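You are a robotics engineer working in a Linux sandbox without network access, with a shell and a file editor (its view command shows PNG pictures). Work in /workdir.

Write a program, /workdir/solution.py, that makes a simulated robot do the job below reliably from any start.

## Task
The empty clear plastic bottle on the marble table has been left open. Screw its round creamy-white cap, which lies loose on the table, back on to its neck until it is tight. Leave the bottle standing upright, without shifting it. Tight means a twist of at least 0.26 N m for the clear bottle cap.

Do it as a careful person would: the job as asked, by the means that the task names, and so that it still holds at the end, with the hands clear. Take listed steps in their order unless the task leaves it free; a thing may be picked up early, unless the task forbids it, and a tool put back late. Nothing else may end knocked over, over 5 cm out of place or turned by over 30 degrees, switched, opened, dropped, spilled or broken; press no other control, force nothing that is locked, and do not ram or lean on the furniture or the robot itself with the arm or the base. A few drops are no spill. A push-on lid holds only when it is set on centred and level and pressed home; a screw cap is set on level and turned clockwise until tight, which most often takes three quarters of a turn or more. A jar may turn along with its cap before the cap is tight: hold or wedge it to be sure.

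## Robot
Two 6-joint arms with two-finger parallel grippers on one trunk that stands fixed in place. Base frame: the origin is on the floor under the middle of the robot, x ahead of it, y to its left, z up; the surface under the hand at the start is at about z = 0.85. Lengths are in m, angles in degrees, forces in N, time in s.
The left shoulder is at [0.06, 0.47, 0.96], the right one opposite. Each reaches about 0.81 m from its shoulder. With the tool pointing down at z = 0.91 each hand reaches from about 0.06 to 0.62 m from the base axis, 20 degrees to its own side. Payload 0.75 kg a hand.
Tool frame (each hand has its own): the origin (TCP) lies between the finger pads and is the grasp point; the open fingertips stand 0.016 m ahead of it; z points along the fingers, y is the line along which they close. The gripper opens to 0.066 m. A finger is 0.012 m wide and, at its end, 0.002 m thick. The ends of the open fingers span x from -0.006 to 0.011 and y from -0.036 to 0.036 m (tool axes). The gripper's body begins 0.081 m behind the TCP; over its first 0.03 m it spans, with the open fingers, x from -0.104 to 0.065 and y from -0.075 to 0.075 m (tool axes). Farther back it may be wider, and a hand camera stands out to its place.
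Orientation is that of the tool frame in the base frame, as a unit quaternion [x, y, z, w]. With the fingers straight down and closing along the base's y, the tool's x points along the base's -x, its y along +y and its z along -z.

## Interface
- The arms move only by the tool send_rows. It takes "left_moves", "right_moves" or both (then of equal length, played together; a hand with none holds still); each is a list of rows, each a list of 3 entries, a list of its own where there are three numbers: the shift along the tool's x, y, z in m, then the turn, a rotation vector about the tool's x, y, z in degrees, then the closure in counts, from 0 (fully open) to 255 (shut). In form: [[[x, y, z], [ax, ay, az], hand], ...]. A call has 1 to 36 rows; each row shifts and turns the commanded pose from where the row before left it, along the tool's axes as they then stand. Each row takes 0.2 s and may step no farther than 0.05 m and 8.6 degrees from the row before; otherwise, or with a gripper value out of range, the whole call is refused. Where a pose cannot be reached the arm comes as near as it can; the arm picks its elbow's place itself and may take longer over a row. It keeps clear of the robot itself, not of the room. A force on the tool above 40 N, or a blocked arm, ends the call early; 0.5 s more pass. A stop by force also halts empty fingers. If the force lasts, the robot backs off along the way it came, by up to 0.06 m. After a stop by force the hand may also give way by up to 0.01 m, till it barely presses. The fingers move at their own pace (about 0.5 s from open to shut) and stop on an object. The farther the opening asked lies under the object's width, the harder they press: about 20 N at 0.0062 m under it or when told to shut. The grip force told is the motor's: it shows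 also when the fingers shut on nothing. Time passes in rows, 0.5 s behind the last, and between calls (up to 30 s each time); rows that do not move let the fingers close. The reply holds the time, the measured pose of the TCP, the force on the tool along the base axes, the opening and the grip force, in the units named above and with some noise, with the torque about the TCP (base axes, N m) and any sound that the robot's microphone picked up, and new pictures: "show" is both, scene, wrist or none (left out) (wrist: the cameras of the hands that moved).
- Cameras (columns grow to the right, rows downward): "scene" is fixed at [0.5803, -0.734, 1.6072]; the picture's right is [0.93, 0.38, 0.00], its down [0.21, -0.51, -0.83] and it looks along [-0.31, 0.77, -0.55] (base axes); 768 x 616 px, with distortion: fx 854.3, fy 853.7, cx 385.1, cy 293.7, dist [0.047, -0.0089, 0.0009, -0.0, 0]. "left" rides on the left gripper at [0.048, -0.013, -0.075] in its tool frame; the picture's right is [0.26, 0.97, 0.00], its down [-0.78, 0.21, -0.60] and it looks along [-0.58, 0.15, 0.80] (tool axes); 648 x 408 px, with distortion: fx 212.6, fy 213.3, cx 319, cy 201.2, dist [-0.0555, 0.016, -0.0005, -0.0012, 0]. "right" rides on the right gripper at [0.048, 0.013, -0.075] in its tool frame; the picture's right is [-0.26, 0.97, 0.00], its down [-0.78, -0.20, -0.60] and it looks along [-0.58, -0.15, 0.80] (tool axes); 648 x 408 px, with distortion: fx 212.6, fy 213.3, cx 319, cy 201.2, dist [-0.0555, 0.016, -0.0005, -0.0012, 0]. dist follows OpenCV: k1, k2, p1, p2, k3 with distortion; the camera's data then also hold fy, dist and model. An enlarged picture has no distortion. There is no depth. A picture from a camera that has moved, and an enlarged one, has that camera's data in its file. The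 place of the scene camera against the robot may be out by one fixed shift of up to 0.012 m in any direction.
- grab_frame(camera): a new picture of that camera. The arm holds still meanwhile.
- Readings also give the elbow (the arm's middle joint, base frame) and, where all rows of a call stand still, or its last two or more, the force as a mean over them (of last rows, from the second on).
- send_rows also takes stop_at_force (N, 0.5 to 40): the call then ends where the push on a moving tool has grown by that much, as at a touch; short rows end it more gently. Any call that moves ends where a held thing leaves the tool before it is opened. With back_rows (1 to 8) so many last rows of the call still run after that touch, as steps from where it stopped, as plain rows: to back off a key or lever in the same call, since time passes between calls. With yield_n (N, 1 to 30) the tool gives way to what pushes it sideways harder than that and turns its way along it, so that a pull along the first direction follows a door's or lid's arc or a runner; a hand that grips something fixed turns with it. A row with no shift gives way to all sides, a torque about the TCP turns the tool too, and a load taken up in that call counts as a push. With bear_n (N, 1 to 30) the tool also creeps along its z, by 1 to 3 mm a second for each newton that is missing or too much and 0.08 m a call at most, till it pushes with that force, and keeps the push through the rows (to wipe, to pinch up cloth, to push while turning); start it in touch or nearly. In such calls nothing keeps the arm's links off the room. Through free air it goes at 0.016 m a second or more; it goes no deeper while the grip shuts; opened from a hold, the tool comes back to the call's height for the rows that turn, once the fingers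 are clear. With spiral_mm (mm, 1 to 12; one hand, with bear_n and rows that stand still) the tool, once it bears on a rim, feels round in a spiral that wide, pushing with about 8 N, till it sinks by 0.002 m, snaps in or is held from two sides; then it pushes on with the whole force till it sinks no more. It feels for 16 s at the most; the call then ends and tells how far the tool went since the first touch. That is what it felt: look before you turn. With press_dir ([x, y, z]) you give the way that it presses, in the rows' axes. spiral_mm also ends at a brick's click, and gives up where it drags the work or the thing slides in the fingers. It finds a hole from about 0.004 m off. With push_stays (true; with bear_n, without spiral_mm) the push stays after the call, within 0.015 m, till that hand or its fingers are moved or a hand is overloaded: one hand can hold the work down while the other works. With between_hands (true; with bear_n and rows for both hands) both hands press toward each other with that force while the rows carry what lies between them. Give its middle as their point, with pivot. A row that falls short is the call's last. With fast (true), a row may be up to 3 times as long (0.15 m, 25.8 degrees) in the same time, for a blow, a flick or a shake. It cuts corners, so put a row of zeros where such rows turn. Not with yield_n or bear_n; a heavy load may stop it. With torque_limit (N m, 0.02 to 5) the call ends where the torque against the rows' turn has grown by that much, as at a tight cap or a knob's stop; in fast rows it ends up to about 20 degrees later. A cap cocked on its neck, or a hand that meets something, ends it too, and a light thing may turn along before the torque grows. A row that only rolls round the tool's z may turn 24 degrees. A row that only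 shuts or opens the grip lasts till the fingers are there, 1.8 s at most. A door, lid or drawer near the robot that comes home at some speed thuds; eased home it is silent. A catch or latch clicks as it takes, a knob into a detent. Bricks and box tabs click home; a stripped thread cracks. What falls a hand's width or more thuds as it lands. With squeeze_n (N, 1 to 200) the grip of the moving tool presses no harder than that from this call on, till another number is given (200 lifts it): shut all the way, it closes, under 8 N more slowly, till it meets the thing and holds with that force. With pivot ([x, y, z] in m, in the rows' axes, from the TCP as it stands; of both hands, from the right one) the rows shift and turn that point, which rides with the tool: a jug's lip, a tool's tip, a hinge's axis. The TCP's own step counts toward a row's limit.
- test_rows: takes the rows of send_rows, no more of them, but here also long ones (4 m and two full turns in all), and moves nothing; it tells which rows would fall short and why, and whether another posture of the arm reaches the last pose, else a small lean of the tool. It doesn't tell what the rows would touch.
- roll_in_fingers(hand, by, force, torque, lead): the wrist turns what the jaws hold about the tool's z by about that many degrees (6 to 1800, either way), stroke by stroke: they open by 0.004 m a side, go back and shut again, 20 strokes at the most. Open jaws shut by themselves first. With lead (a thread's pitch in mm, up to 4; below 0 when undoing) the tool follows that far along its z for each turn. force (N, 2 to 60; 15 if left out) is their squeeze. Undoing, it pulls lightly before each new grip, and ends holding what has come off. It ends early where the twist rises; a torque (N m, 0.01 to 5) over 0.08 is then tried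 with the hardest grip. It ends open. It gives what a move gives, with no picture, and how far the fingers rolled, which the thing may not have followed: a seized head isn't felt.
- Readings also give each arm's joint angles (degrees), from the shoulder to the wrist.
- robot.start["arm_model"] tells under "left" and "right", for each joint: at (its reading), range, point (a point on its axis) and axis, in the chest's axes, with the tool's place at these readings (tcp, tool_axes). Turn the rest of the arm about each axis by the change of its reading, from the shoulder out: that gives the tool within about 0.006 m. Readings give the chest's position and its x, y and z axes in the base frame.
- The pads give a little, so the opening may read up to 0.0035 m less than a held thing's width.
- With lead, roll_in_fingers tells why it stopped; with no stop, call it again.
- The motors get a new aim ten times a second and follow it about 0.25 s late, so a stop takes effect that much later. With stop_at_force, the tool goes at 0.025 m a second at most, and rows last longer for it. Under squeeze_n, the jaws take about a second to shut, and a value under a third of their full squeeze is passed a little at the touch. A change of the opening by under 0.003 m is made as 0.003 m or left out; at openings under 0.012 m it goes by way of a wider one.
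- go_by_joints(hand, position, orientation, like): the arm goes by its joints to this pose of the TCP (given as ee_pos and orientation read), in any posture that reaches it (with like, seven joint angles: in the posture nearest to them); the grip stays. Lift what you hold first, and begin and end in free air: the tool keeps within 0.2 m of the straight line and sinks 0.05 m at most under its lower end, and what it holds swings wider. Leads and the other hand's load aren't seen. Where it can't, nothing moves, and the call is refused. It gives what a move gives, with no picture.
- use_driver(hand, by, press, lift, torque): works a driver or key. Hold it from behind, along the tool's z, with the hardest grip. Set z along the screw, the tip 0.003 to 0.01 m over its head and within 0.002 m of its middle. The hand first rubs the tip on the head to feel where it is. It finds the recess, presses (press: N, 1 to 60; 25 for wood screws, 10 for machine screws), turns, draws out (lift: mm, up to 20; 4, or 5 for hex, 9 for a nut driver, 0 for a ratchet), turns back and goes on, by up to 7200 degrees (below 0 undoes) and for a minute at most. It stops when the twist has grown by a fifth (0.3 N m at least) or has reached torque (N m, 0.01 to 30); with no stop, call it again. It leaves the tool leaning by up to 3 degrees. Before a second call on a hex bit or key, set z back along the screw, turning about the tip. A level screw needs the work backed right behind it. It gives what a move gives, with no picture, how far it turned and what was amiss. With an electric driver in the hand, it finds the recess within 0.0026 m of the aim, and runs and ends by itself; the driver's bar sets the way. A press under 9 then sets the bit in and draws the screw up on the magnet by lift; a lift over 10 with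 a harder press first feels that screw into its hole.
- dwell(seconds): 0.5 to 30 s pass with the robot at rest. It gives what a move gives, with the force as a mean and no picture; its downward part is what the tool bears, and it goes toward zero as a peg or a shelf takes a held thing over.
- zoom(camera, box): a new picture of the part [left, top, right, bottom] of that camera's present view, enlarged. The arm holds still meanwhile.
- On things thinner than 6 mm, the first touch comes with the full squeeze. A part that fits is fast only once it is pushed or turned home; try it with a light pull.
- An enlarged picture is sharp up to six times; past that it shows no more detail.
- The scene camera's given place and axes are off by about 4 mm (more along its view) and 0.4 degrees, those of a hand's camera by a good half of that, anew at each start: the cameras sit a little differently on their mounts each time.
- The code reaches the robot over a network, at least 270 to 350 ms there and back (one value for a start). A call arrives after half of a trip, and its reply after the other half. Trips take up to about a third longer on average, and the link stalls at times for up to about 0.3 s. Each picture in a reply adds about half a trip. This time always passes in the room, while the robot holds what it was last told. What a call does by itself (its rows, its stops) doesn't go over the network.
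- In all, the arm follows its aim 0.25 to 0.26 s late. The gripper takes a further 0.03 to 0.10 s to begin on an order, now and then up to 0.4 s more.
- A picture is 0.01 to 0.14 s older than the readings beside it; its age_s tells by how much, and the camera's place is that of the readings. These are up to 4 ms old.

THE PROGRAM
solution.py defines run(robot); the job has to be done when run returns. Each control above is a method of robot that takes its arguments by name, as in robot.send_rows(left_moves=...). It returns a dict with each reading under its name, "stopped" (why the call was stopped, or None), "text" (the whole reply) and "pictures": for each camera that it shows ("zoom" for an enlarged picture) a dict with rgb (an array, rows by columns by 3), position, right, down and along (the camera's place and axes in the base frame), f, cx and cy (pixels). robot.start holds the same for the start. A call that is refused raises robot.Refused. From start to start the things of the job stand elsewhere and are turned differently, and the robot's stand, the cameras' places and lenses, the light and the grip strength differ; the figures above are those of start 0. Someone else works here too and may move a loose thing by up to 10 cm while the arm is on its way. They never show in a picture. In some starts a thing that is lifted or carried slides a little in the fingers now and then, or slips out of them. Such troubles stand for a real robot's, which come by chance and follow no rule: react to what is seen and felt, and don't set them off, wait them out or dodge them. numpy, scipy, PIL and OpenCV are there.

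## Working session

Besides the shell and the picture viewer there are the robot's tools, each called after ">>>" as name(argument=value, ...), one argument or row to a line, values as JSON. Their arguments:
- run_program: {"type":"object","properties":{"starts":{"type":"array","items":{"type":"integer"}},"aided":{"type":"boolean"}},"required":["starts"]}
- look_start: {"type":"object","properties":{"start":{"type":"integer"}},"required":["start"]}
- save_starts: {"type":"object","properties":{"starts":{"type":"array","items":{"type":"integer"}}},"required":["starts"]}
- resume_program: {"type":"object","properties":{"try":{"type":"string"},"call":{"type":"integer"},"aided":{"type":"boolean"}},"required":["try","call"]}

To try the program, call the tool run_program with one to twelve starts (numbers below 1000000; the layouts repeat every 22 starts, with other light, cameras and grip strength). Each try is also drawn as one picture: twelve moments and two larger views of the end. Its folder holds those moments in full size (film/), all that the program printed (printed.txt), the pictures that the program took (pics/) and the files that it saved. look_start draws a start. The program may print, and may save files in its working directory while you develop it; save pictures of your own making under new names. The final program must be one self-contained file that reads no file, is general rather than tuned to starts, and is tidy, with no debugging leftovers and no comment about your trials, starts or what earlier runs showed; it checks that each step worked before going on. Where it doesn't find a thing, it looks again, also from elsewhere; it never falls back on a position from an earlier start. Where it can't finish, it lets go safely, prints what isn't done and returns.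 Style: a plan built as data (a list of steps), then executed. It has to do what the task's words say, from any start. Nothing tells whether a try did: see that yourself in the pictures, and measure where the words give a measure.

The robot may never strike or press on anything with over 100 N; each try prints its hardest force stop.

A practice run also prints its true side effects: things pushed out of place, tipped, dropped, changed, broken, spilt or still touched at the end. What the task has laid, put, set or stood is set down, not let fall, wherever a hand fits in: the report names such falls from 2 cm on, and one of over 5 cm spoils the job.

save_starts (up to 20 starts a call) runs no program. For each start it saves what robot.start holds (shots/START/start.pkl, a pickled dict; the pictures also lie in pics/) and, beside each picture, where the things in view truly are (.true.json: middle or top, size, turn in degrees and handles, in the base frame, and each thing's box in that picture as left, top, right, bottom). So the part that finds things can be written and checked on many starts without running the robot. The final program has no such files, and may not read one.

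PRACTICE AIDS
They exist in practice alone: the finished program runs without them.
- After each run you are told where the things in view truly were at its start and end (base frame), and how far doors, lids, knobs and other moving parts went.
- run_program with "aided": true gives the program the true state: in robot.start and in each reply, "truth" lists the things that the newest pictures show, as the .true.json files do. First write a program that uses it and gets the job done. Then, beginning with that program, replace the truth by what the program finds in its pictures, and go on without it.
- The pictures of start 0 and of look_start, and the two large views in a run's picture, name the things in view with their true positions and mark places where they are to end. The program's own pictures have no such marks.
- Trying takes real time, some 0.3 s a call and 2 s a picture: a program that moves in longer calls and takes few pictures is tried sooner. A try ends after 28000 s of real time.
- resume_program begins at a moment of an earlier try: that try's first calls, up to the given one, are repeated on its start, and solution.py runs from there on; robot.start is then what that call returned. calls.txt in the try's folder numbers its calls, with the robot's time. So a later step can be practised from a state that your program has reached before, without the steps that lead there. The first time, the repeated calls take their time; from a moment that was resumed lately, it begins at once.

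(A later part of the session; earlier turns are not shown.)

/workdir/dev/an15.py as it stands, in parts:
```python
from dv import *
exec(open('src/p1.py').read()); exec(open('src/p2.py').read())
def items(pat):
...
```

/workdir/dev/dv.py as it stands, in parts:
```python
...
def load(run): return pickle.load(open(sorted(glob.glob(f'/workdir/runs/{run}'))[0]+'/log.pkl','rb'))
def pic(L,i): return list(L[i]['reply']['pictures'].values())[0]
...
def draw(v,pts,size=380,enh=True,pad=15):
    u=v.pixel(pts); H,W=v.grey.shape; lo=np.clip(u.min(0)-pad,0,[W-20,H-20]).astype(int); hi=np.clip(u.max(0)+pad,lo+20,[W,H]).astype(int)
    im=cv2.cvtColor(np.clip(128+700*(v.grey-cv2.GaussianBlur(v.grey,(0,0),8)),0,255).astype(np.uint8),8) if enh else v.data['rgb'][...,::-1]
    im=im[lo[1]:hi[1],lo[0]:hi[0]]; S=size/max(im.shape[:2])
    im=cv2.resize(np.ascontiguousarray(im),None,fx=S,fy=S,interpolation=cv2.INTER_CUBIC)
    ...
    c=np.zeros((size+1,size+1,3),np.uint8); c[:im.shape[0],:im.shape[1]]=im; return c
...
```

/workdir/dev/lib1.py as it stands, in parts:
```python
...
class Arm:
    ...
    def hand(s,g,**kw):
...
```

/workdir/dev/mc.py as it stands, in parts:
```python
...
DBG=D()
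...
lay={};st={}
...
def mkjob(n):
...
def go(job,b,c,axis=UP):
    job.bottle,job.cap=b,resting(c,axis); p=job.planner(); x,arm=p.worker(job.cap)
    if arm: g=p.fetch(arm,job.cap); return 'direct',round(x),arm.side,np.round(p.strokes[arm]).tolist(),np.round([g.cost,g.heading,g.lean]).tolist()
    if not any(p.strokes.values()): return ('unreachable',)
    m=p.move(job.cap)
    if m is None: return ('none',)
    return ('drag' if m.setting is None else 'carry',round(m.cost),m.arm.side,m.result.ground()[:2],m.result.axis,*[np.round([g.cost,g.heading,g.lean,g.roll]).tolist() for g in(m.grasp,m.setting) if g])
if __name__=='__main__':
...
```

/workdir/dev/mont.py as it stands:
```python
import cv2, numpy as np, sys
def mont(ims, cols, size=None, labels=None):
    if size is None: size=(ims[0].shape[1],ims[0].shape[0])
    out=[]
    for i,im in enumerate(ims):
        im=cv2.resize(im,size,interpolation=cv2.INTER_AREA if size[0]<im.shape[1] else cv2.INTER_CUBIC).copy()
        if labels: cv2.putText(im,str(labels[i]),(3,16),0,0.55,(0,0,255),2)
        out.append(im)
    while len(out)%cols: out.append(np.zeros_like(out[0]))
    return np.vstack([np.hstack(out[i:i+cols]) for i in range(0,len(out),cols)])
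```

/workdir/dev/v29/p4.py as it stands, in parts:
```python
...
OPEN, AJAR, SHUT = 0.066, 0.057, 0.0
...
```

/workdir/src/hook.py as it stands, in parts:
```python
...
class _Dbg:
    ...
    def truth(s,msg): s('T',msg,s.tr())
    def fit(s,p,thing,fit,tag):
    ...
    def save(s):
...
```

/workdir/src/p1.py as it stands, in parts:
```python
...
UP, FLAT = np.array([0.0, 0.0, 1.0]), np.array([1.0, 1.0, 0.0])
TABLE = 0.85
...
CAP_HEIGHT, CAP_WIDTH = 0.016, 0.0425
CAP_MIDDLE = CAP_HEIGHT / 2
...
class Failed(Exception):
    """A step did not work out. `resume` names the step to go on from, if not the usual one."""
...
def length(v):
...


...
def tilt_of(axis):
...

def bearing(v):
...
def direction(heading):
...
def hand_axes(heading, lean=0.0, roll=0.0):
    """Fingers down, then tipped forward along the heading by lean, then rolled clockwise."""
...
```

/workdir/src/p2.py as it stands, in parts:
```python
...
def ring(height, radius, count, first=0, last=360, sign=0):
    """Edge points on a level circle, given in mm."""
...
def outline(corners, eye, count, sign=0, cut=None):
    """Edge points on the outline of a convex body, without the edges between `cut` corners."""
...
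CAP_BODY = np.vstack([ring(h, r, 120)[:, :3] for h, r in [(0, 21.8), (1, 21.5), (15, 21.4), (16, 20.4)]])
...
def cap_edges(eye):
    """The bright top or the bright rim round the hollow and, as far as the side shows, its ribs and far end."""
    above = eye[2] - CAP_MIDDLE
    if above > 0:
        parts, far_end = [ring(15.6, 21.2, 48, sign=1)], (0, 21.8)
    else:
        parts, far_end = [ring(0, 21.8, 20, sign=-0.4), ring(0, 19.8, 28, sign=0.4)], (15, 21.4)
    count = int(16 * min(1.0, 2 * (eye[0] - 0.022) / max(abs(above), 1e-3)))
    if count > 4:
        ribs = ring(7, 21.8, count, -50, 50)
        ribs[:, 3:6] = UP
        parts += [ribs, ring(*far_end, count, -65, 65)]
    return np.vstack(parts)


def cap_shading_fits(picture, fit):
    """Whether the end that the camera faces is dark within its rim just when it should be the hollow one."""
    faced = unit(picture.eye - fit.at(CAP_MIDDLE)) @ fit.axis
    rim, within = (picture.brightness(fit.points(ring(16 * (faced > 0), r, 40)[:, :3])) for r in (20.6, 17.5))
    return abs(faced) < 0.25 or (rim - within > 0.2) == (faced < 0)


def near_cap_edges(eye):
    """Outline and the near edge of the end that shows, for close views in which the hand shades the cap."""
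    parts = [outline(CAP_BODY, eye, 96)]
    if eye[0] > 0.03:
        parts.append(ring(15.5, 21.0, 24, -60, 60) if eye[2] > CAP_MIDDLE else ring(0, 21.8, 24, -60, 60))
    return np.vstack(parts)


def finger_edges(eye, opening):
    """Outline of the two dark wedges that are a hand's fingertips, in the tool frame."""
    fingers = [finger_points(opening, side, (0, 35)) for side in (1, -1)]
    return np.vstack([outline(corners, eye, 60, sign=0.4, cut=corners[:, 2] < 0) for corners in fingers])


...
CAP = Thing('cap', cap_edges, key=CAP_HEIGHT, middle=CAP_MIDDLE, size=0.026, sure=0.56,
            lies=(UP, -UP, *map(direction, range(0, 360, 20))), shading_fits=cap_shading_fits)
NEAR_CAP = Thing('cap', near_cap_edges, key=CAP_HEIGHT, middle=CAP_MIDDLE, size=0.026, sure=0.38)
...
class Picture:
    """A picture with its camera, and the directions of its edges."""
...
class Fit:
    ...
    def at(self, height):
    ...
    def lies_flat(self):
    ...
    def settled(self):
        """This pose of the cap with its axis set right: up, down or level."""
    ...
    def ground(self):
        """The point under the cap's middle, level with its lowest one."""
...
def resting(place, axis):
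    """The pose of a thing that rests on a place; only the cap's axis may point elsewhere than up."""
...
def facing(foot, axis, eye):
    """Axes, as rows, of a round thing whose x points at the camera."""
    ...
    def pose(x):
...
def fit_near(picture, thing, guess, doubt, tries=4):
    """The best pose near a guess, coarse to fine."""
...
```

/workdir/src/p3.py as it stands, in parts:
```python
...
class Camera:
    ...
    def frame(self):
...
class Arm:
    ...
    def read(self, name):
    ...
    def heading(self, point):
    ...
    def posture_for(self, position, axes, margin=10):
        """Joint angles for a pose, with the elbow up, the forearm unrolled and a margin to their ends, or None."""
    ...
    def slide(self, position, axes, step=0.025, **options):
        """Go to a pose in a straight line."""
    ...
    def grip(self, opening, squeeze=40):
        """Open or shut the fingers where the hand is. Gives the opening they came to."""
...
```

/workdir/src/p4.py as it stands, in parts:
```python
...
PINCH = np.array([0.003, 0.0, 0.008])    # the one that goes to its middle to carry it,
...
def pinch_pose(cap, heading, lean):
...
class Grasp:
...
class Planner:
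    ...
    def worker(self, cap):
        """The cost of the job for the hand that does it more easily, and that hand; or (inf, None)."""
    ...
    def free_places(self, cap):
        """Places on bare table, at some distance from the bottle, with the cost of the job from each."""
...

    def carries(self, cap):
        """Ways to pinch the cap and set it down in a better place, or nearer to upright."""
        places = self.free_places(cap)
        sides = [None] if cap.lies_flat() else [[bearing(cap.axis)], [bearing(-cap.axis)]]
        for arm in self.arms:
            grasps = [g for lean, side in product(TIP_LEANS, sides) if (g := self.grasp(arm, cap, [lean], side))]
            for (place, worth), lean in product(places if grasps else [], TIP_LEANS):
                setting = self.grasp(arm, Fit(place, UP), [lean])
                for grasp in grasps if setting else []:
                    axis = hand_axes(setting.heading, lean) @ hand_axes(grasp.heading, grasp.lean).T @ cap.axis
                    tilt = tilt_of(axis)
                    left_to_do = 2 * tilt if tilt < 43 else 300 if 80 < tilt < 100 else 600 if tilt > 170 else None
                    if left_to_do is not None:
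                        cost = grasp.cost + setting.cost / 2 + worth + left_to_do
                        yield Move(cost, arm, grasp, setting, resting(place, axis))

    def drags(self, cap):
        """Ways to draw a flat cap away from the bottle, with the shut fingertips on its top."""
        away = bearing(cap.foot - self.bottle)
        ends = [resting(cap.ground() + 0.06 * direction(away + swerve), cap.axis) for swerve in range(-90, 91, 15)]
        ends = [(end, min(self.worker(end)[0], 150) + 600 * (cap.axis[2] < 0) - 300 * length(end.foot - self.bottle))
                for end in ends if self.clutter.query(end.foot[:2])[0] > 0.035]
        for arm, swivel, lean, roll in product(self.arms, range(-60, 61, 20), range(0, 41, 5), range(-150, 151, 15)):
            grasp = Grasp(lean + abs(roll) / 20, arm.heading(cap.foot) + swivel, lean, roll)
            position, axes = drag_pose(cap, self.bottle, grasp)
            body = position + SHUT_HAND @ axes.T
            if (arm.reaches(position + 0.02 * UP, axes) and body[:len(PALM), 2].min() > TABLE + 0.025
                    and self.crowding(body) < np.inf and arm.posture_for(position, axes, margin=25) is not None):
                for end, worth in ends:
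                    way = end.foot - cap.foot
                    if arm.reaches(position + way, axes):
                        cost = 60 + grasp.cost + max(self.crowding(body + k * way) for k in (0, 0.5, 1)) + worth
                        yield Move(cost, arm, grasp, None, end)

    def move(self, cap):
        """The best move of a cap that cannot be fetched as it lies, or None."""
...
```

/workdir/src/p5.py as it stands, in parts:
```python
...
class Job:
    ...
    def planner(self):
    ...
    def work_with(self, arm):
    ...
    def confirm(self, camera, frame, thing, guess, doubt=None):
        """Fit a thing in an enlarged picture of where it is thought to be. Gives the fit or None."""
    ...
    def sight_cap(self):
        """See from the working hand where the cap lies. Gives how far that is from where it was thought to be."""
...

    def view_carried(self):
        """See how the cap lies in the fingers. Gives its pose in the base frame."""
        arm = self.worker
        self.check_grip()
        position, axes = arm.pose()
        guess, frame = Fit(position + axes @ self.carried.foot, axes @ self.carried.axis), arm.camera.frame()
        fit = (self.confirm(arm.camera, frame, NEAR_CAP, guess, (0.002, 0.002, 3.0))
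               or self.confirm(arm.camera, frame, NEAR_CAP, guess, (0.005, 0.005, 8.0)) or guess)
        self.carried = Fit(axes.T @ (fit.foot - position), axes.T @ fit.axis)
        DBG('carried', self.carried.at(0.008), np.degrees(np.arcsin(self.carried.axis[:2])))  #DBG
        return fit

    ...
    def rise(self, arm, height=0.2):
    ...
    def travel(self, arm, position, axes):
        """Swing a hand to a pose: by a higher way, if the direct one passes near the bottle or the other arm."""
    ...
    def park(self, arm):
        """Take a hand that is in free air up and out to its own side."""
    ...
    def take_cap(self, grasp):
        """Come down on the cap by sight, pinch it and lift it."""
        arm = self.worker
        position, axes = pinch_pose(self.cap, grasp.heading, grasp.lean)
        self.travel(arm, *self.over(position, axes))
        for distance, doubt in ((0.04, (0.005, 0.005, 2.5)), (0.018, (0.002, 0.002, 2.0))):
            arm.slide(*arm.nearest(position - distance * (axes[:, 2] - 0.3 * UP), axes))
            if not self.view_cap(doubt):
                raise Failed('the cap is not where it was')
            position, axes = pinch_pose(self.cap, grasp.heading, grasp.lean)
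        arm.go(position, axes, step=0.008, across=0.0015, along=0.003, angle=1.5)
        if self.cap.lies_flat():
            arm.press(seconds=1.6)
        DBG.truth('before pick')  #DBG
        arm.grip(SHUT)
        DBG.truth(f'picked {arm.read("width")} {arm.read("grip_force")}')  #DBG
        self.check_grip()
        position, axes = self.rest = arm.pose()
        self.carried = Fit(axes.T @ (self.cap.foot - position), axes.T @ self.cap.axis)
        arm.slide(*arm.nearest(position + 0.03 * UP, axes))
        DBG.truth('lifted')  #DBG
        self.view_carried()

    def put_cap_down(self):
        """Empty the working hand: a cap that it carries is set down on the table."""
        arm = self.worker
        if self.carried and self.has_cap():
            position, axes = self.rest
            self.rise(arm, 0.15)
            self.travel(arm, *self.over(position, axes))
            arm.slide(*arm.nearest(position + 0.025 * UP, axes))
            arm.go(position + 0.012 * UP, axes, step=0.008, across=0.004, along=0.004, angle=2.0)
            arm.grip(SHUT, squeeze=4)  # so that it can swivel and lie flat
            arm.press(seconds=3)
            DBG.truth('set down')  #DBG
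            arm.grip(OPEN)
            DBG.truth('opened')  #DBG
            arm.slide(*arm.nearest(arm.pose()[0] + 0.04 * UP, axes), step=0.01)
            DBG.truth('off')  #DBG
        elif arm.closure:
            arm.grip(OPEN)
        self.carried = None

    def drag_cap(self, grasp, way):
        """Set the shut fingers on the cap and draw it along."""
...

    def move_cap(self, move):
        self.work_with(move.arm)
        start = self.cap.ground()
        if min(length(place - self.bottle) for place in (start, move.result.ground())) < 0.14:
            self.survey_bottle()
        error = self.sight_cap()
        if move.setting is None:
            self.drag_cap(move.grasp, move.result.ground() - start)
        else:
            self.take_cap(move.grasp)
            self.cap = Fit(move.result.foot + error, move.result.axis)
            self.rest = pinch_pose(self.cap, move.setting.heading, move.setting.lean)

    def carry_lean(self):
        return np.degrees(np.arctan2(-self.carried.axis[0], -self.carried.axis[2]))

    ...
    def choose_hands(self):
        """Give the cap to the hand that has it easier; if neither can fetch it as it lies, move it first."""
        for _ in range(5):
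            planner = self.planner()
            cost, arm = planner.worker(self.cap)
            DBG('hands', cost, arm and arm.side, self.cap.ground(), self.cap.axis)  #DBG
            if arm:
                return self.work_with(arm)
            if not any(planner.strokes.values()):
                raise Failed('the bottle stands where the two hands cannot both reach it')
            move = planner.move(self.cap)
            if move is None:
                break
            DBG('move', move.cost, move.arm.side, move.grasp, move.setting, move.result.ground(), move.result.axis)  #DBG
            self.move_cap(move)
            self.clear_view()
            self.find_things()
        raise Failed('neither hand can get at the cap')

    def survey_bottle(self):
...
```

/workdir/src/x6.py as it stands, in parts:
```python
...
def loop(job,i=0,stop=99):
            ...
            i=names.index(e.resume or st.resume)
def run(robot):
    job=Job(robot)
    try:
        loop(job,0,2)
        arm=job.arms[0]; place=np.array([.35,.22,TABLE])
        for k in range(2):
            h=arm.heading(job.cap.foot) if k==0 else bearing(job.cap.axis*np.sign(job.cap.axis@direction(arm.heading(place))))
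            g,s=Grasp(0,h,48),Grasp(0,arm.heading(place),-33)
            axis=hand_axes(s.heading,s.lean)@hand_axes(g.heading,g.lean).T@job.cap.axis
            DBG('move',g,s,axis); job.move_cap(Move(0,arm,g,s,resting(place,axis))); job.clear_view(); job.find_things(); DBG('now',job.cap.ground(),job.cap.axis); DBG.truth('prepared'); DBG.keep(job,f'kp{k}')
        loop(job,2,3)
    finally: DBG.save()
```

```bash
cd /workdir; python - <<'EOF'
s=open('src/p2.py').read()
old=s[s.index("def near_cap_edges(eye):"):s.index("def finger_edges")]
new='''def near_cap_edges(eye):
    """Outline and the edges of the end that shows, for close views in which the hand shades the cap."""
    parts = [outline(CAP_BODY, eye, 96)]
    if eye[2] < CAP_MIDDLE:
        parts += [ring(0, 21.8, 24, -60, 60, sign=-0.6), ring(0, 19.8, 64, sign=0.6)]
    elif eye[0] > 0.03:
        parts.append(ring(15.5, 21.0, 24, -60, 60))
    return np.vstack(parts)


'''
s=s.replace(old,new); open('src/p2.py','w').write(s)
EOF
cat > dev/an25.py <<'EOF'
from dv import *
for f in 'p1 p2 p3'.split(): exec(open(f'src/{f}.py').read())
L=load('035_start2'); F=pickle.load(open('runs/035_start2/fits.pkl','rb')); ims=[]
for i,name,px,g in F:
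    if i in (33,36,87,122,125,131,167,170,201,204):
        data=dict(pic(L,i)); data['rgb']=cv2.imdecode(data['jpg'],1); P=Picture(data,g['eye'],g['axes']); tc=np.array(L[i]['truth']['clear bottle cap']['centre'])
        f=fit_near(P,NEAR_CAP,Fit(g['foot'],g['axis']),(.003,.005,2.5),6); print(i,name,((g['foot']+.008*g['axis']-tc)*1000).round(1),round(f.score,2),((f.at(.008)-tc)*1000).round(1))
        Fr=facing(f.foot,f.axis,P.eye); ims.append(draw(P,f.foot+near_cap_edges(Fr@(P.eye-f.foot))[:,:3]@Fr,300,False))
cv2.imwrite('view/a.png',mont(ims,5))
EOF
python dev/an25.py
```

```text
33 cap 0.95 [-1.3  6.3 -6.1] 0.72 [-0.6  3.9  5.1]
36 cap 0.89 [-0.9  5.5 -3.1] 0.6 [-0.7  4.4  3.5]
87 cap 0.72 [-0.6  5.9 -1.8] 0.5 [-0.6  4.3  5.4]
122 cap 0.68 [-4.5 -2.  -2. ] 0.71 [-4.9  0.8 -3.3]
125 cap 0.69 [-3.8  1.1 -2.2] 0.69 [-3.8  0.7 -1.8]
131 cap 0.68 [-3.5 -0.5 -2.7] 0.71 [-3.6  0.1 -2.9]
167 cap 0.82 [ 1.7 -5.4 -3. ] 0.75 [ 2.5 -5.8  3.1]
170 cap 0.88 [ 3.2 -7.6 -6.1] 0.64 [ 4.  -6.1  2.2]
201 cap 0.80 [-1.  -5.4 -5.8] 0.73 [ 0.1 -5.7  1.1]
204 cap 0.88 [ 0.5 -6.9 -6.8] 0.54 [ 2.1 -5.5 -1.3]
```

View /workdir/view/a.png

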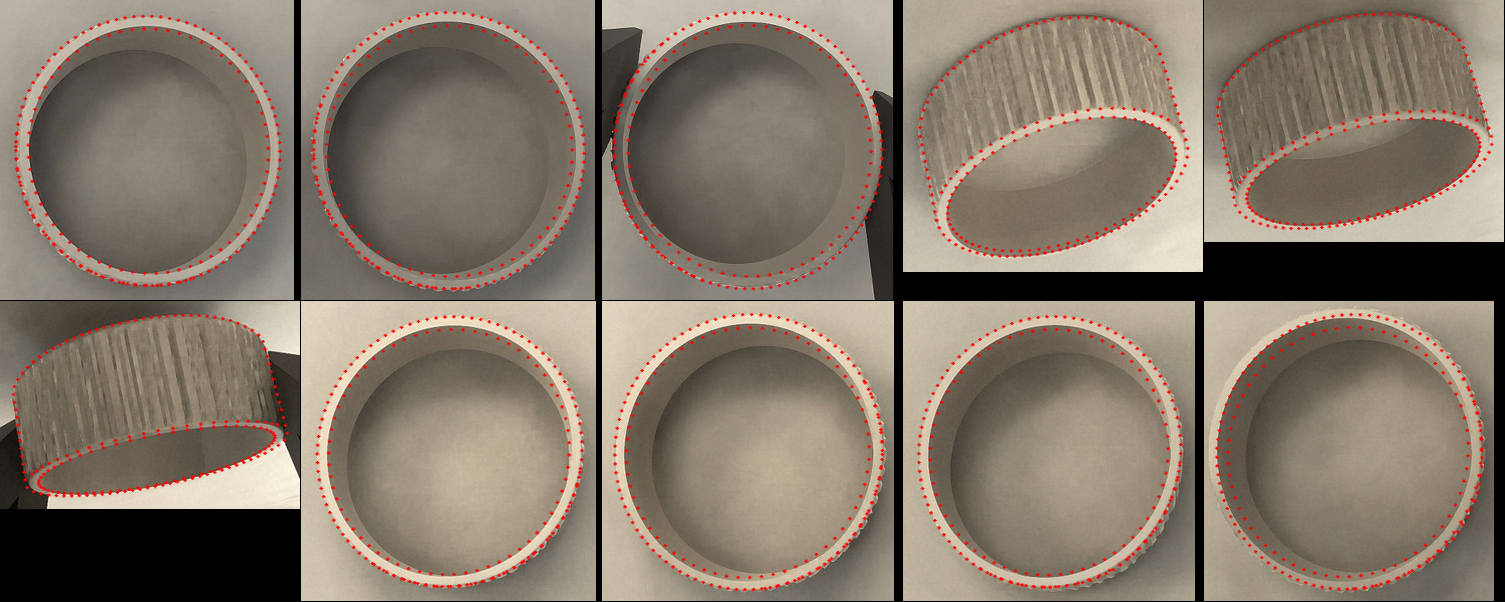

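```bash
cd /workdir; sed -i 's/ring(0, 21.8, 24, -60, 60, sign=-0.6), ring(0, 19.8, 64, sign=0.6)/ring(0, 21.6, 24, -60, 60, sign=-0.6), ring(0, 20.2, 64, sign=0.6)/; s/ring(0, 21.8, 20, sign=-0.4), ring(0, 19.8, 28, sign=0.4)/ring(0, 21.6, 20, sign=-0.4), ring(0, 20.1, 28, sign=0.4)/; s/for r in (20.6, 17.5)/for r in (20.8, 17.5)/' src/p2.py; python dev/an25.py; sed -n '/^@dataclass(order/,$p' src/p4.py | sed -n '1,22p'; grep -n "lies_flat\|TIP_LEANS" src/p*.py
```

```text
33 cap 0.95 [-1.3  6.3 -6.1] 0.8 [-0.7  3.9  4.3]
36 cap 0.89 [-0.9  5.5 -3.1] 0.72 [-0.7  4.2  4.2]
87 cap 0.72 [-0.6  5.9 -1.8] 0.61 [-0.7  4.5  5.1]
122 cap 0.68 [-4.5 -2.  -2. ] 0.7 [-4.8  0.9 -3.2]
125 cap 0.69 [-3.8  1.1 -2.2] 0.68 [-3.8  1.3 -2. ]
131 cap 0.68 [-3.5 -0.5 -2.7] 0.68 [-3.6  0.7 -3. ]
167 cap 0.82 [ 1.7 -5.4 -3. ] 0.87 [ 2.2 -5.7  2.6]
170 cap 0.88 [ 3.2 -7.6 -6.1] 0.81 [ 4.  -6.   2.3]
201 cap 0.80 [-1.  -5.4 -5.8] 0.85 [ 0.1 -5.7  1. ]
204 cap 0.88 [ 0.5 -6.9 -6.8] 0.76 [ 1.6 -6.   1. ]
@dataclass(order=True)
class Grasp:
    cost: float
    heading: float
    lean: float
    roll: float = 0.0


@dataclass
class Move:
    """A way to move the cap on the table: by pinching it or, with no `setting`, by drawing it along."""
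    cost: float
    arm: Arm
    grasp: Grasp
    setting: Grasp
    result: Fit


class Planner:
    """Finds grasps and strokes within the arms' reach that keep clear of the bottle, the clutter and each other."""

    def __init__(self, arms, bottle, clutter):
src/p2.py:204:    def lies_flat(self):
src/p2.py:209:        axis = np.sign(self.axis[2]) * UP if self.lies_flat() else unit(self.axis * FLAT)
src/p4.py:7:TIP_LEANS = (-33, -20, 0, 12, 24, 36, 48)  # beyond these the camera or its mount comes near the table
src/p4.py:142:        sides = [None] if cap.lies_flat() else [[bearing(cap.axis)], [bearing(-cap.axis)]]
src/p4.py:144:            grasps = [g for lean, side in product(TIP_LEANS, sides) if (g := self.grasp(arm, cap, [lean], side))]
src/p4.py:145:            for (place, worth), lean in product(places if grasps else [], TIP_LEANS):
src/p4.py:176:        if cap.lies_flat() and length(cap.ground() - self.bottle) < 0.11:
src/p5.py:245:        if self.cap.lies_flat():
```

```bash
cd /workdir; python - <<'EOF'
s=open('src/p4.py').read()
s=s.replace("TIP_LEANS = (-33, -20, 0, 12, 24, 36, 48)  # beyond these the camera or its mount comes near the table\n",
"TABLE_LEANS = range(0, 49, 12)           # a hand that leans more has its camera near the table\nMEETING = np.array([0.26, 0.0, TABLE + 0.28])  # where one hand passes the cap to the other\n")
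old=s[s.index("@dataclass\nclass Move"):s.index("class Planner")]
new='''@dataclass
class Move:
    """A way to bring the cap to a better place or lie: 'drag', 'carry', or 'pass' from hand to hand."""
    cost: float
    kind: str
    arm: Arm
    grasp: Grasp
    result: Fit
    setting: Grasp = None


'''
s=s.replace(old,new)
old=s[s.index("    def carries(self"):s.index("    def drags(self")]
new='''    def carries(self, cap):
        """Ways to pinch the cap and set it down upright in a better place; an upended one changes hands for that."""
        places, upended = self.free_places(cap), cap.axis[2] < -0.7
        sides = [None] if cap.lies_flat() else [[bearing(cap.axis)], [bearing(-cap.axis)]]
        for arm, other in (self.arms, self.arms[::-1]):
            grasps = [g for lean, side in product(TABLE_LEANS, sides) if (g := self.grasp(arm, cap, [lean], side))]
            for (place, worth), lean in product(places if grasps else [], TABLE_LEANS):
                setting = self.grasp(other if upended else arm, Fit(place, UP), [lean])
                for grasp in grasps if setting else []:
                    axis = hand_axes(setting.heading, lean) @ (-UP if upended else hand_axes(grasp.heading, grasp.lean).T @ cap.axis)
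                    if tilt_of(axis) < 43:
                        cost = grasp.cost + setting.cost / 2 + worth + 2 * tilt_of(axis)
                        yield Move(cost, 'pass' if upended else 'carry', arm, grasp, resting(place, axis), setting)

'''
s=s.replace(old,new)
s=s.replace("yield Move(cost, arm, grasp, None, end)","yield Move(cost, 'drag', arm, grasp, end)")
s=s.replace("min(self.worker(end)[0], 150) + 600 * (cap.axis[2] < 0) - 300","min(self.worker(end)[0], 200) - 300")
open('src/p4.py','w').write(s)
s=open('src/p5.py').read()
old=s[s.index("    def move_cap(self"):s.index("    def carry_lean(self")]
new='''    def pass_cap(self):
        """Pass an upended cap to the other hand, which so gets it from the top."""
        giver, taker, side = self.worker, self.holder, np.sign(self.worker.shoulder[1])
        giving = hand_axes(-90 * side, 90 + np.degrees(np.arctan2(self.carried.axis[0], self.carried.axis[2])))
        taking = hand_axes(90 * side, 90, roll=-90 * side)
        position, ahead = MEETING - giving @ self.carried.at(CAP_MIDDLE), taking[:, 2]
        self.rise(giver)
        self.travel(taker, MEETING - 0.1 * ahead, taking)
        self.travel(giver, position + 0.08 * ahead, giving)
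        giver.slide(position, giving)
        cap = self.view_carried()
        try:
            for thing, doubt, distance in ((CAP, (0.01, 0.008, 3.0), 0.045), (NEAR_CAP, (0.003, 0.004, 2.0), 0.02),
                                           (NEAR_CAP, (0.002, 0.002, 2.0), 0.003)):
                cap = self.confirm(taker.camera, taker.camera.frame(), thing, cap, doubt)
                if not cap:
                    raise Failed('the cap is not to be seen in the other hand')
                taker.go(cap.at(CAP_MIDDLE) - taking @ PINCH - distance * ahead, taking, step=0.012, across=0.002, angle=2.0)
            DBG.truth('before take')  #DBG
            if abs(taker.grip(SHUT) - CAP_WIDTH) > 0.003:
                raise Failed('the other hand did not get the cap')
            self.work_with(taker)
            self.note_carried(cap)
        finally:
            self.holder.grip(OPEN)
            position, axes = self.holder.pose()
            self.holder.slide(position - 0.1 * axes[:, 2], axes)
            DBG.truth('passed')  #DBG
        self.park(giver)

    def move_cap(self, move):
        """Bring the cap to a better place or lie."""
        self.work_with(move.arm)
        start = self.cap.ground()
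        if min(length(place - self.bottle) for place in (start, move.result.ground())) < 0.14:
            self.survey_bottle()
        error = self.sight_cap()
        if move.kind == 'drag':
            return self.drag_cap(move.grasp, move.result.ground() - start)
        self.take_cap(move.grasp)
        result = Fit(move.result.foot + error, move.result.axis)
        rest = pinch_pose(result, move.setting.heading, move.setting.lean)
        if move.kind == 'pass':
            self.pass_cap(rest)
        self.cap, self.rest = result, rest
        self.put_cap_down()

'''
new=new.replace("def pass_cap(self):","def pass_cap(self, rest):").replace("which so gets it from the top.","which so gets it from the top and can set it down at `rest`.").replace("            self.note_carried(cap)\n","            self.note_carried(cap, rest)\n")
s=s.replace(old,new)
s=s.replace('''        position, axes = self.rest = arm.pose()
        self.carried = Fit(axes.T @ (self.cap.foot - position), axes.T @ self.cap.axis)
''','''        position, axes = arm.pose()
        self.note_carried(self.cap, rest=(position, axes))
''')
s=s.replace('''        self.carried = Fit(axes.T @ (fit.foot - position), axes.T @ fit.axis)
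''','''        self.note_carried(fit, self.rest)
''')
s=s.replace('''    def view_carried(self):''','''    def note_carried(self, cap, rest):
        position, axes = self.worker.pose()
        self.carried, self.rest = Fit(axes.T @ (cap.foot - position), axes.T @ cap.axis), rest

    def view_carried(self):''')
s=s.replace('''            arm.grip(SHUT, squeeze=4)  # so that it can swivel and lie flat
''','')
s=s.replace("move.cost, move.arm.side,","move.cost, move.kind, move.arm.side,")
s=s.replace('''        arm.go(position, axes, step=0.008, across=0.0015, along=0.003, angle=1.5)
        if self.cap.lies_flat():''','''        arm.go(position, axes, step=0.008, across=0.0015, along=0.003, angle=1.5)
        if self.cap.lies_flat():''')
open('src/p5.py','w').write(s)
s=open('dev/mc.py').read()
s=s.replace("('drag' if m.setting is None else 'carry',","(m.kind,"); open('dev/mc.py','w').write(s)
EOF
cat > dev/t3.py <<'EOF'
import sys; sys.argv=['',0]
exec(open('dev/mc.py').read().split("if __name__")[0])
job=mkjob(2)
for giver,taker in (job.arms,job.arms[::-1]):
    side=np.sign(giver.shoulder[1])
    for a in (0,24,48): print(giver.side,a,[giver.posture_for(MEETING+[0,d*side,0],hand_axes(-90*side,90+a)) for d in (0,.08,.1)])
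    for r in (90,-90): print(' taker',r*side,[taker.posture_for(MEETING-[0,d*side,0],hand_axes(90*side,90,r*side)) for d in (0,.1)])
EOF
python dev/t3.py; python dev/t2.py 2>&1 | tail -1; cat > dev/t2.py <<'EOF'
import sys; sys.argv=['',0]
exec(open('dev/mc.py').read().split("if __name__")[0])
for n,c,ax in [(18,[.29,-.31,.85],-UP),(0,[.47,.06,.85],-UP),(3,[.5,-.04,.85],direction(30)),(5,[.4,.1,.85],direction(130)),(7,[.33,-.04,.85],-UP),(7,[.45,-.04,.85],direction(-70)),(7,[.45,-.04,.85],direction(-130)),(7,[.4,-.24,.85],direction(-60))]:
    job=mkjob(n); b,c=lay[n][0],np.array(c); print('--',n,b,c,ax)
    for k in range(5):
        t=time.time(); x=go(job,b,c,ax); print('  ',x,round(time.time()-t,1))
        if x[0] in('direct','none'): break
        m=job.planner().move(job.cap); c,ax=m.result.ground(),m.result.settled().axis
EOF
python dev/t2.py
```

```text
left 0 [array([ 53.5004,   1.0942, 114.333 , -59.9226, -43.4177,  51.3561]), array([ 43.5766,  -9.6359, 126.5368, -66.7508, -52.0386,  54.9778]), array([ 40.4151, -12.1364, 129.0543, -68.9608, -54.6563,  56.2823])]
left 24 [array([ 55.1743,  11.9062, 118.0172, -33.3521, -71.6525,  27.4319]), array([ 46.0564,   2.4708, 131.5328, -40.2436, -78.9744,  30.5195]), array([ 43.1558,   0.2569, 134.4339, -42.4672, -80.8606,  31.6395])]
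left 48 [None, None, None]
 taker 90.0 [array([ 53.4823,   1.1237, 114.3305, -59.9013, -43.5144, 141.329 ]), array([ 40.3879, -12.0936, 129.0485, -68.9373, -54.7623, 146.2443])]
 taker -90.0 [array([ 53.5038,   1.1042, 114.3453, -59.8022, -43.4242, -38.7402]), array([ 40.4098, -12.1204, 129.0648, -68.8673, -54.6627, -33.7882])]
right 0 [array([ 53.4898,   1.1104, 114.3261, -59.922 , -43.4364,  51.3546]), array([ 43.5591,  -9.6128, 126.5275, -66.7524, -52.0643,  54.9726]), array([ 40.3955, -12.1111, 129.0441, -68.9631, -54.6839,  56.2759])]
right 24 [array([ 55.1706,  11.9192, 118.0106, -33.3555, -71.6634,  27.4358]), array([ 46.0469,   2.4902, 131.5252, -40.2518, -78.9916,  30.5216]), array([ 43.1444,   0.2783, 134.4258, -42.477 , -80.8796,  31.6409])]
right 48 [None, None, None]
 taker -90.0 [array([ 53.5019,   1.0974, 114.3416, -59.9002, -43.4814, 141.3329]), array([ 40.4168, -12.1323, 129.0633, -68.9358, -54.7197, 146.2579])]
 taker 90.0 [array([ 53.5088,   1.0868, 114.3399, -59.8262, -43.4035, -38.7136]), array([ 40.4237, -12.1463, 129.0614, -68.8832, -54.6357, -33.7605])]
0.55 48 [-1, 4, 12, 21, 30, 43]
-- 18 [ 0.402 -0.084  0.85 ] [ 0.29 -0.31  0.85] [-0. -0. -1.]
   ('pass', 40, 'right', array([ 0.28, -0.06]), array([-0., -0.,  1.]), [20.0, 35.0, 0.0, 0.0], [15.0, 53.0, 0.0, 0.0]) 0.3
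   ('direct', 4, 'right', [0.0, 43.0, -117.0], [4.0, 62.0, 3.0]) 0.0
-- 0 [0.27  0.092 0.85 ] [0.47 0.06 0.85] [-0. -0. -1.]
   ('pass', 20, 'left', array([ 0.32, -0.02]), array([-0., -0.,  1.]), [12.0, -45.0, 12.0, 0.0], [6.0, 30.0, 0.0, 0.0]) 0.7
   ('direct', 0, 'left', [0.0, 104.0, -56.0], [0.0, -62.0, 0.0]) 0.0
-- 3 [ 0.425 -0.131  0.85 ] [ 0.5  -0.04  0.85] [0.866 0.5   0.   ]
   ('none',) 0.7
-- 5 [ 0.354 -0.072  0.85 ] [0.4  0.1  0.85] [-0.6428  0.766   0.    ]
   ('carry', 210, 'left', array([0.3 , 0.06]), array([-0.5152,  0.4269,  0.7431]), [118.0, -50.0, 48.0, 0.0], [3.0, -40.0, 0.0, 0.0]) 0.3
   ('direct', 3, 'right', [0.0, 49.0, -111.0], [3.0, 66.0, 3.0]) 0.0
-- 7 [ 0.313 -0.14   0.85 ] [ 0.33 -0.04  0.85] [-0. -0. -1.]
   ('pass', 25, 'left', array([ 0.42, -0.1 ]), array([-0., -0.,  1.]), [22.0, -142.0, 12.0, 0.0], [0.0, 46.0, 0.0, 0.0]) 4.9
   ('direct', 0, 'right', [0.0, 48.0, -112.0], [0.0, 46.0, 0.0]) 0.0
-- 7 [ 0.313 -0.14   0.85 ] [ 0.45 -0.04  0.85] [ 0.342  -0.9397  0.    ]
   ('carry', 155, 'right', array([ 0.44, -0.08]), array([-0.467 , -0.4793,  0.7431]), [69.0, 110.0, 48.0, 0.0], [1.0, 46.0, 0.0, 0.0]) 0.4
   ('direct', 3, 'right', [0.0, 48.0, -112.0], [3.0, 56.0, 0.0]) 0.0
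-- 7 [ 0.313 -0.14   0.85 ] [ 0.45 -0.04  0.85] [-0.6428 -0.766   0.    ]
   ('none',) 0.3
-- 7 [ 0.313 -0.14   0.85 ] [ 0.4  -0.24  0.85] [ 0.5   -0.866  0.   ]
   ('carry', 132, 'right', array([ 0.52, -0.14]), array([ 0.6672, -0.0507,  0.7431]), [16.0, -60.0, 0.0, 0.0], [53.0, -4.0, 48.0, 0.0]) 0.4
   ('direct', 0, 'right', [0.0, 48.0, -112.0], [0.0, 36.0, 0.0]) 0.0
```

```bash
cd /workdir; python - <<'EOF'
s=open('src/p5.py').read()
s=s.replace('''        giving = hand_axes(-90 * side, 90 + np.degrees(np.arctan2(self.carried.axis[0], self.carried.axis[2])))
        taking = hand_axes(90 * side, 90, roll=-90 * side)
''','''        lean = 90 + np.degrees(np.arctan2(self.carried.axis[0], self.carried.axis[2])) / 2
        giving, taking = hand_axes(-90 * side, lean), hand_axes(90 * side, lean, roll=90 * side)
''')
s=s.replace("self.travel(giver, position + 0.08 * ahead, giving)","self.travel(giver, position + 0.08 * ahead * FLAT, giving)")
open('src/p5.py','w').write(s)
s=open('src/x5.py').read()
s=s[:s.index('def run')]
open('src/x6.py','w').write(s+'''def run(robot):
    job=Job(robot)
    try:
        loop(job,0,2)
        arm=job.arms[0]; place=np.array([.32,.24,TABLE])
        g,s=Grasp(0,arm.heading(job.cap.foot),48),Grasp(0,arm.heading(place),-40)
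        axis=hand_axes(s.heading,s.lean)@hand_axes(g.heading,g.lean).T@job.cap.axis
        DBG('move',g,s,axis); job.move_cap(Move(0,'carry',arm,g,resting(place,axis),s)); DBG.truth('prepared')
        loop(job,0,3)
    finally: DBG.save()
''')
EOF
grep -n "roll=90 \* side" src/p5.py; dev/mk x6
```

```text
301:        giving, taking = hand_axes(-90 * side, lean), hand_axes(90 * side, lean, roll=90 * side)
1592 solution.py
```

>>> run_program(
  starts=[12,2,5],
  aided=true,
)

```text
start 12: the program ran to its end; ended at 319 s after 221 calls; force stops 0; side effects: clear bottle/cap is still touched; picture: runs/036_start12/film.png
truly, at the start (base frame, m): clear bottle middle [0.287, 0.007, 0.906], turned -57.0 degrees; clear bottle cap middle [0.47, 0.06, 0.858], turned -90.0 degrees; scale tare button middle [0.544, 0.115, 0.869], slid to -0.0 (shut 0.0, open 0.002); clean paper cup middle [0.55, 0.35, 0.892], turned -80.0 degrees; scale middle [0.63, 0.17, 0.859], turned -90.0 degrees; clean paper cup middle [0.54, 0.445, 0.892], turned -125.0 degrees; steel plate middle [0.583, -0.153, 0.864], turned -90.0 degrees; steel plate middle [0.583, -0.152, 0.86], turned -90.0 degrees; short stirring stick middle [0.55, -0.319, 0.896], turned -3.0 degrees; mint-stained paper cup middle [0.544, -0.316, 0.892], turned -90.0 degrees
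truly, at the end (base frame, m): clear bottle middle [0.287, 0.007, 0.906], turned -57.0 degrees; clear bottle cap middle [0.357, 0.241, 1.046], turned -134.0 degrees; clean paper cup middle [0.55, 0.35, 0.892], turned -80.0 degrees; scale tare button middle [0.544, 0.115, 0.869], slid to -0.0 (shut 0.0, open 0.002); clean paper cup middle [0.54, 0.445, 0.892], turned -125.0 degrees; scale middle [0.63, 0.17, 0.859], turned -90.0 degrees; clean paper cup middle [0.55, 0.54, 0.892], turned -40.0 degrees; clean stirring stick middle [0.675, 0.37, 0.855], turned -88.0 degrees; clean stirring stick middle [0.693, 0.367, 0.855], turned -90.0 degrees; steel plate middle [0.583, -0.153, 0.864], turned -90.0 degrees; steel plate middle [0.583, -0.152, 0.86], turned -90.0 degrees; short stirring stick middle [0.55, -0.319, 0.896], turned -3.0 degrees; mint-stained paper cup middle [0.544, -0.316, 0.892], turned -90.0 degrees; clean stirring stick middle [0.711, 0.372, 0.855], turned -92.0 degrees; stick tray middle [0.72, 0.37, 0.856], turned -90.0 degrees; clean stirring stick middle [0.729, 0.371, 0.855], turned -89.0 degrees
truly, parts that move: scale tare button slides from 0 (shut) to 2 (open) mm: -0 at the start, -0 to -0 on the way, -0 at the end
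FAILED choose the hands : the robot refused: it found no way there; nothing moved
FAILED choose the hands : the robot refused: it found no way there; nothing moved
FAILED choose the hands : the robot refused: it found no way there; nothing moved
FAILED choose the hands : the robot refused: it found no way there; nothing moved
FAILED choose the hands : the robot refused: it found no way there; nothing moved

start 2: the program ran to its end; ended at 317 s after 214 calls; force stops 0; side effects: clear bottle/cap is still touched; picture: runs/036_start2/film.png
truly, at the start (base frame, m): clear bottle middle [0.288, -0.084, 0.906], turned -102.0 degrees; clear bottle cap middle [0.47, 0.06, 0.858], turned -90.0 degrees; short stirring stick middle [0.55, -0.319, 0.896], turned -3.0 degrees; mint-stained paper cup middle [0.544, -0.316, 0.892], turned -90.0 degrees; steel plate middle [0.583, -0.153, 0.864], turned -90.0 degrees; steel plate middle [0.583, -0.152, 0.86], turned -90.0 degrees; scale tare button middle [0.544, 0.115, 0.869], slid to -0.0 (shut 0.0, open 0.002); purple-stained paper cup middle [0.643, -0.283, 0.892], turned -90.0 degrees; orange-stained paper cup middle [0.637, -0.356, 0.892], turned -90.0 degrees; marbled stirring stick middle [0.691, -0.324, 0.906], turned 157.0 degrees; cream-stained stirring stick middle [0.659, -0.415, 0.903], turned 179.0 degrees; white-tipped stirring stick middle [0.704, -0.316, 0.896], turned 142.0 degrees; pink-smeared stirring stick middle [0.726, -0.251, 0.913], turned 161.0 degrees; pink-stained paper cup middle [0.703, -0.324, 0.892], turned -90.0 degrees; scale middle [0.63, 0.17, 0.859], turned -90.0 degrees; cream-stained paper cup middle [0.671, -0.42, 0.892], turned -90.0 degrees
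truly, at the end (base frame, m): clear bottle middle [0.288, -0.084, 0.906], turned -102.0 degrees; clear bottle cap middle [0.31, 0.22, 1.048], turned -174.0 degrees; scale tare button middle [0.544, 0.115, 0.869], slid to -0.0 (shut 0.0, open 0.002); clean paper cup middle [0.55, 0.35, 0.892], turned -80.0 degrees; clean paper cup middle [0.54, 0.445, 0.892], turned -125.0 degrees; scale middle [0.63, 0.17, 0.859], turned -90.0 degrees; clean paper cup middle [0.55, 0.54, 0.892], turned -40.0 degrees; steel plate middle [0.583, -0.153, 0.864], turned -90.0 degrees; steel plate middle [0.583, -0.152, 0.86], turned -90.0 degrees; short stirring stick middle [0.55, -0.319, 0.896], turned -3.0 degrees; mint-stained paper cup middle [0.544, -0.316, 0.892], turned -90.0 degrees; clean stirring stick middle [0.675, 0.37, 0.855], turned -88.0 degrees
truly, parts that move: scale tare button slides from 0 (shut) to 2 (open) mm: -0 at the start, -0 to -0 on the way, -0 at the end
FAILED choose the hands : the robot refused: it found no way there; nothing moved
FAILED choose the hands : the robot refused: it found no way there; nothing moved
FAILED choose the hands : the robot refused: it found no way there; nothing moved
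FAILED choose the hands : the robot refused: it found no way there; nothing moved
FAILED choose the hands : the robot refused: it found no way there; nothing moved

start 5: the program ran to its end; ended at 305 s after 291 calls; force stops 0; side effects: none; picture: runs/036_start5/film.png
truly, at the start (base frame, m): clear bottle middle [0.354, -0.072, 0.906], turned 2.0 degrees; clear bottle cap middle [0.47, -0.04, 0.858], turned -90.0 degrees; scale tare button middle [0.544, 0.015, 0.869], slid to -0.0 (shut 0.0, open 0.002); steel plate middle [0.583, -0.253, 0.864], turned -90.0 degrees; steel plate middle [0.583, -0.252, 0.86], turned -90.0 degrees; clean paper cup middle [0.55, 0.25, 0.892], turned -80.0 degrees; short stirring stick middle [0.55, -0.419, 0.896], turned -3.0 degrees; mint-stained paper cup middle [0.545, -0.416, 0.892], turned -90.0 degrees; scale middle [0.63, 0.07, 0.859], turned -90.0 degrees; clean paper cup middle [0.54, 0.345, 0.892], turned -125.0 degrees; purple-stained paper cup middle [0.643, -0.383, 0.892], turned -90.0 degrees
truly, at the end (base frame, m): clear bottle middle [0.354, -0.072, 0.906], turned 2.0 degrees; clear bottle cap middle [0.291, 0.035, 0.858], turned -124.0 degrees; clean paper cup middle [0.54, 0.345, 0.892], turned -125.0 degrees; clean paper cup middle [0.55, 0.25, 0.892], turned -80.0 degrees; short stirring stick middle [0.55, -0.419, 0.896], turned -3.0 degrees; mint-stained paper cup middle [0.545, -0.416, 0.892], turned -90.0 degrees; steel plate middle [0.583, -0.253, 0.864], turned -90.0 degrees; clean paper cup middle [0.55, 0.44, 0.892], turned -40.0 degrees; steel plate middle [0.583, -0.252, 0.86], turned -90.0 degrees
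truly, parts that move: scale tare button slides from 0 (shut) to 2 (open) mm: -0 at the start, -0 to -0 on the way, -0 at the end
FAILED find the bottle and the cap : the cap is nowhere to be seen
FAILED find the bottle and the cap : the cap is nowhere to be seen
```

```bash
cd /workdir && ls && ls dev src && wc -l src/*.py && cat dev/mk && cat dev/lg
```

```text
dev
pics
runs
shots
solution.py
src
start0
view
dev:
an1.py
an10.py
an10b.py
an11.py
an11b.py
an12.py
an13.py
an14.py
an15.py
an16.py
an17.py
an18.py
an19.py
an2.py
an20.py
an21.py
an22.py
an23.py
an24.py
an25.py
an3.py
an4.py
an5.py
an6.py
an7.py
an8.py
an9.py
c1.py
c2.py
ds.py
dv.py
e1.py
e2.py
e3.py
e4.py
e5.py
e6.py
e7.py
fits.py
idx.py
kin.py
lg
lib0.py
lib1.py
mc.py
mk
mont.py
p4_staged.py
patch1.py
patch2.py
show.py
show2.py
sights.py
sm.py
t1.py
t2.py
t3.py
v29
vis0.py
vis1.py
vis2.py

src:
hook.py
p1.py
p2.py
p3.py
p4.py
p5.py
x1.py
x2.py
x3.py
x4.py
x5.py
x6.py
x7.py
   52 src/hook.py
   93 src/p1.py
  337 src/p2.py
  316 src/p3.py
  195 src/p4.py
  577 src/p5.py
   12 src/x1.py
   16 src/x2.py
   32 src/x3.py
   17 src/x4.py
   23 src/x5.py
   22 src/x6.py
   16 src/x7.py
 1708 total
#!/bin/bash
cd /workdir; cat src/p1.py src/p2.py src/p3.py src/p4.py src/p5.py src/hook.py src/${1}.py > solution.py; python -c "import ast;ast.parse(open('solution.py').read())" && wc -l solution.py
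#!/bin/bash
cd /workdir; d=runs/$1; [ -d $d ] || d=$(ls -d runs/${1}* | tail -1); echo $d; cat $d/log.txt | sed 's/  */ /g; s/, {}//g'
```

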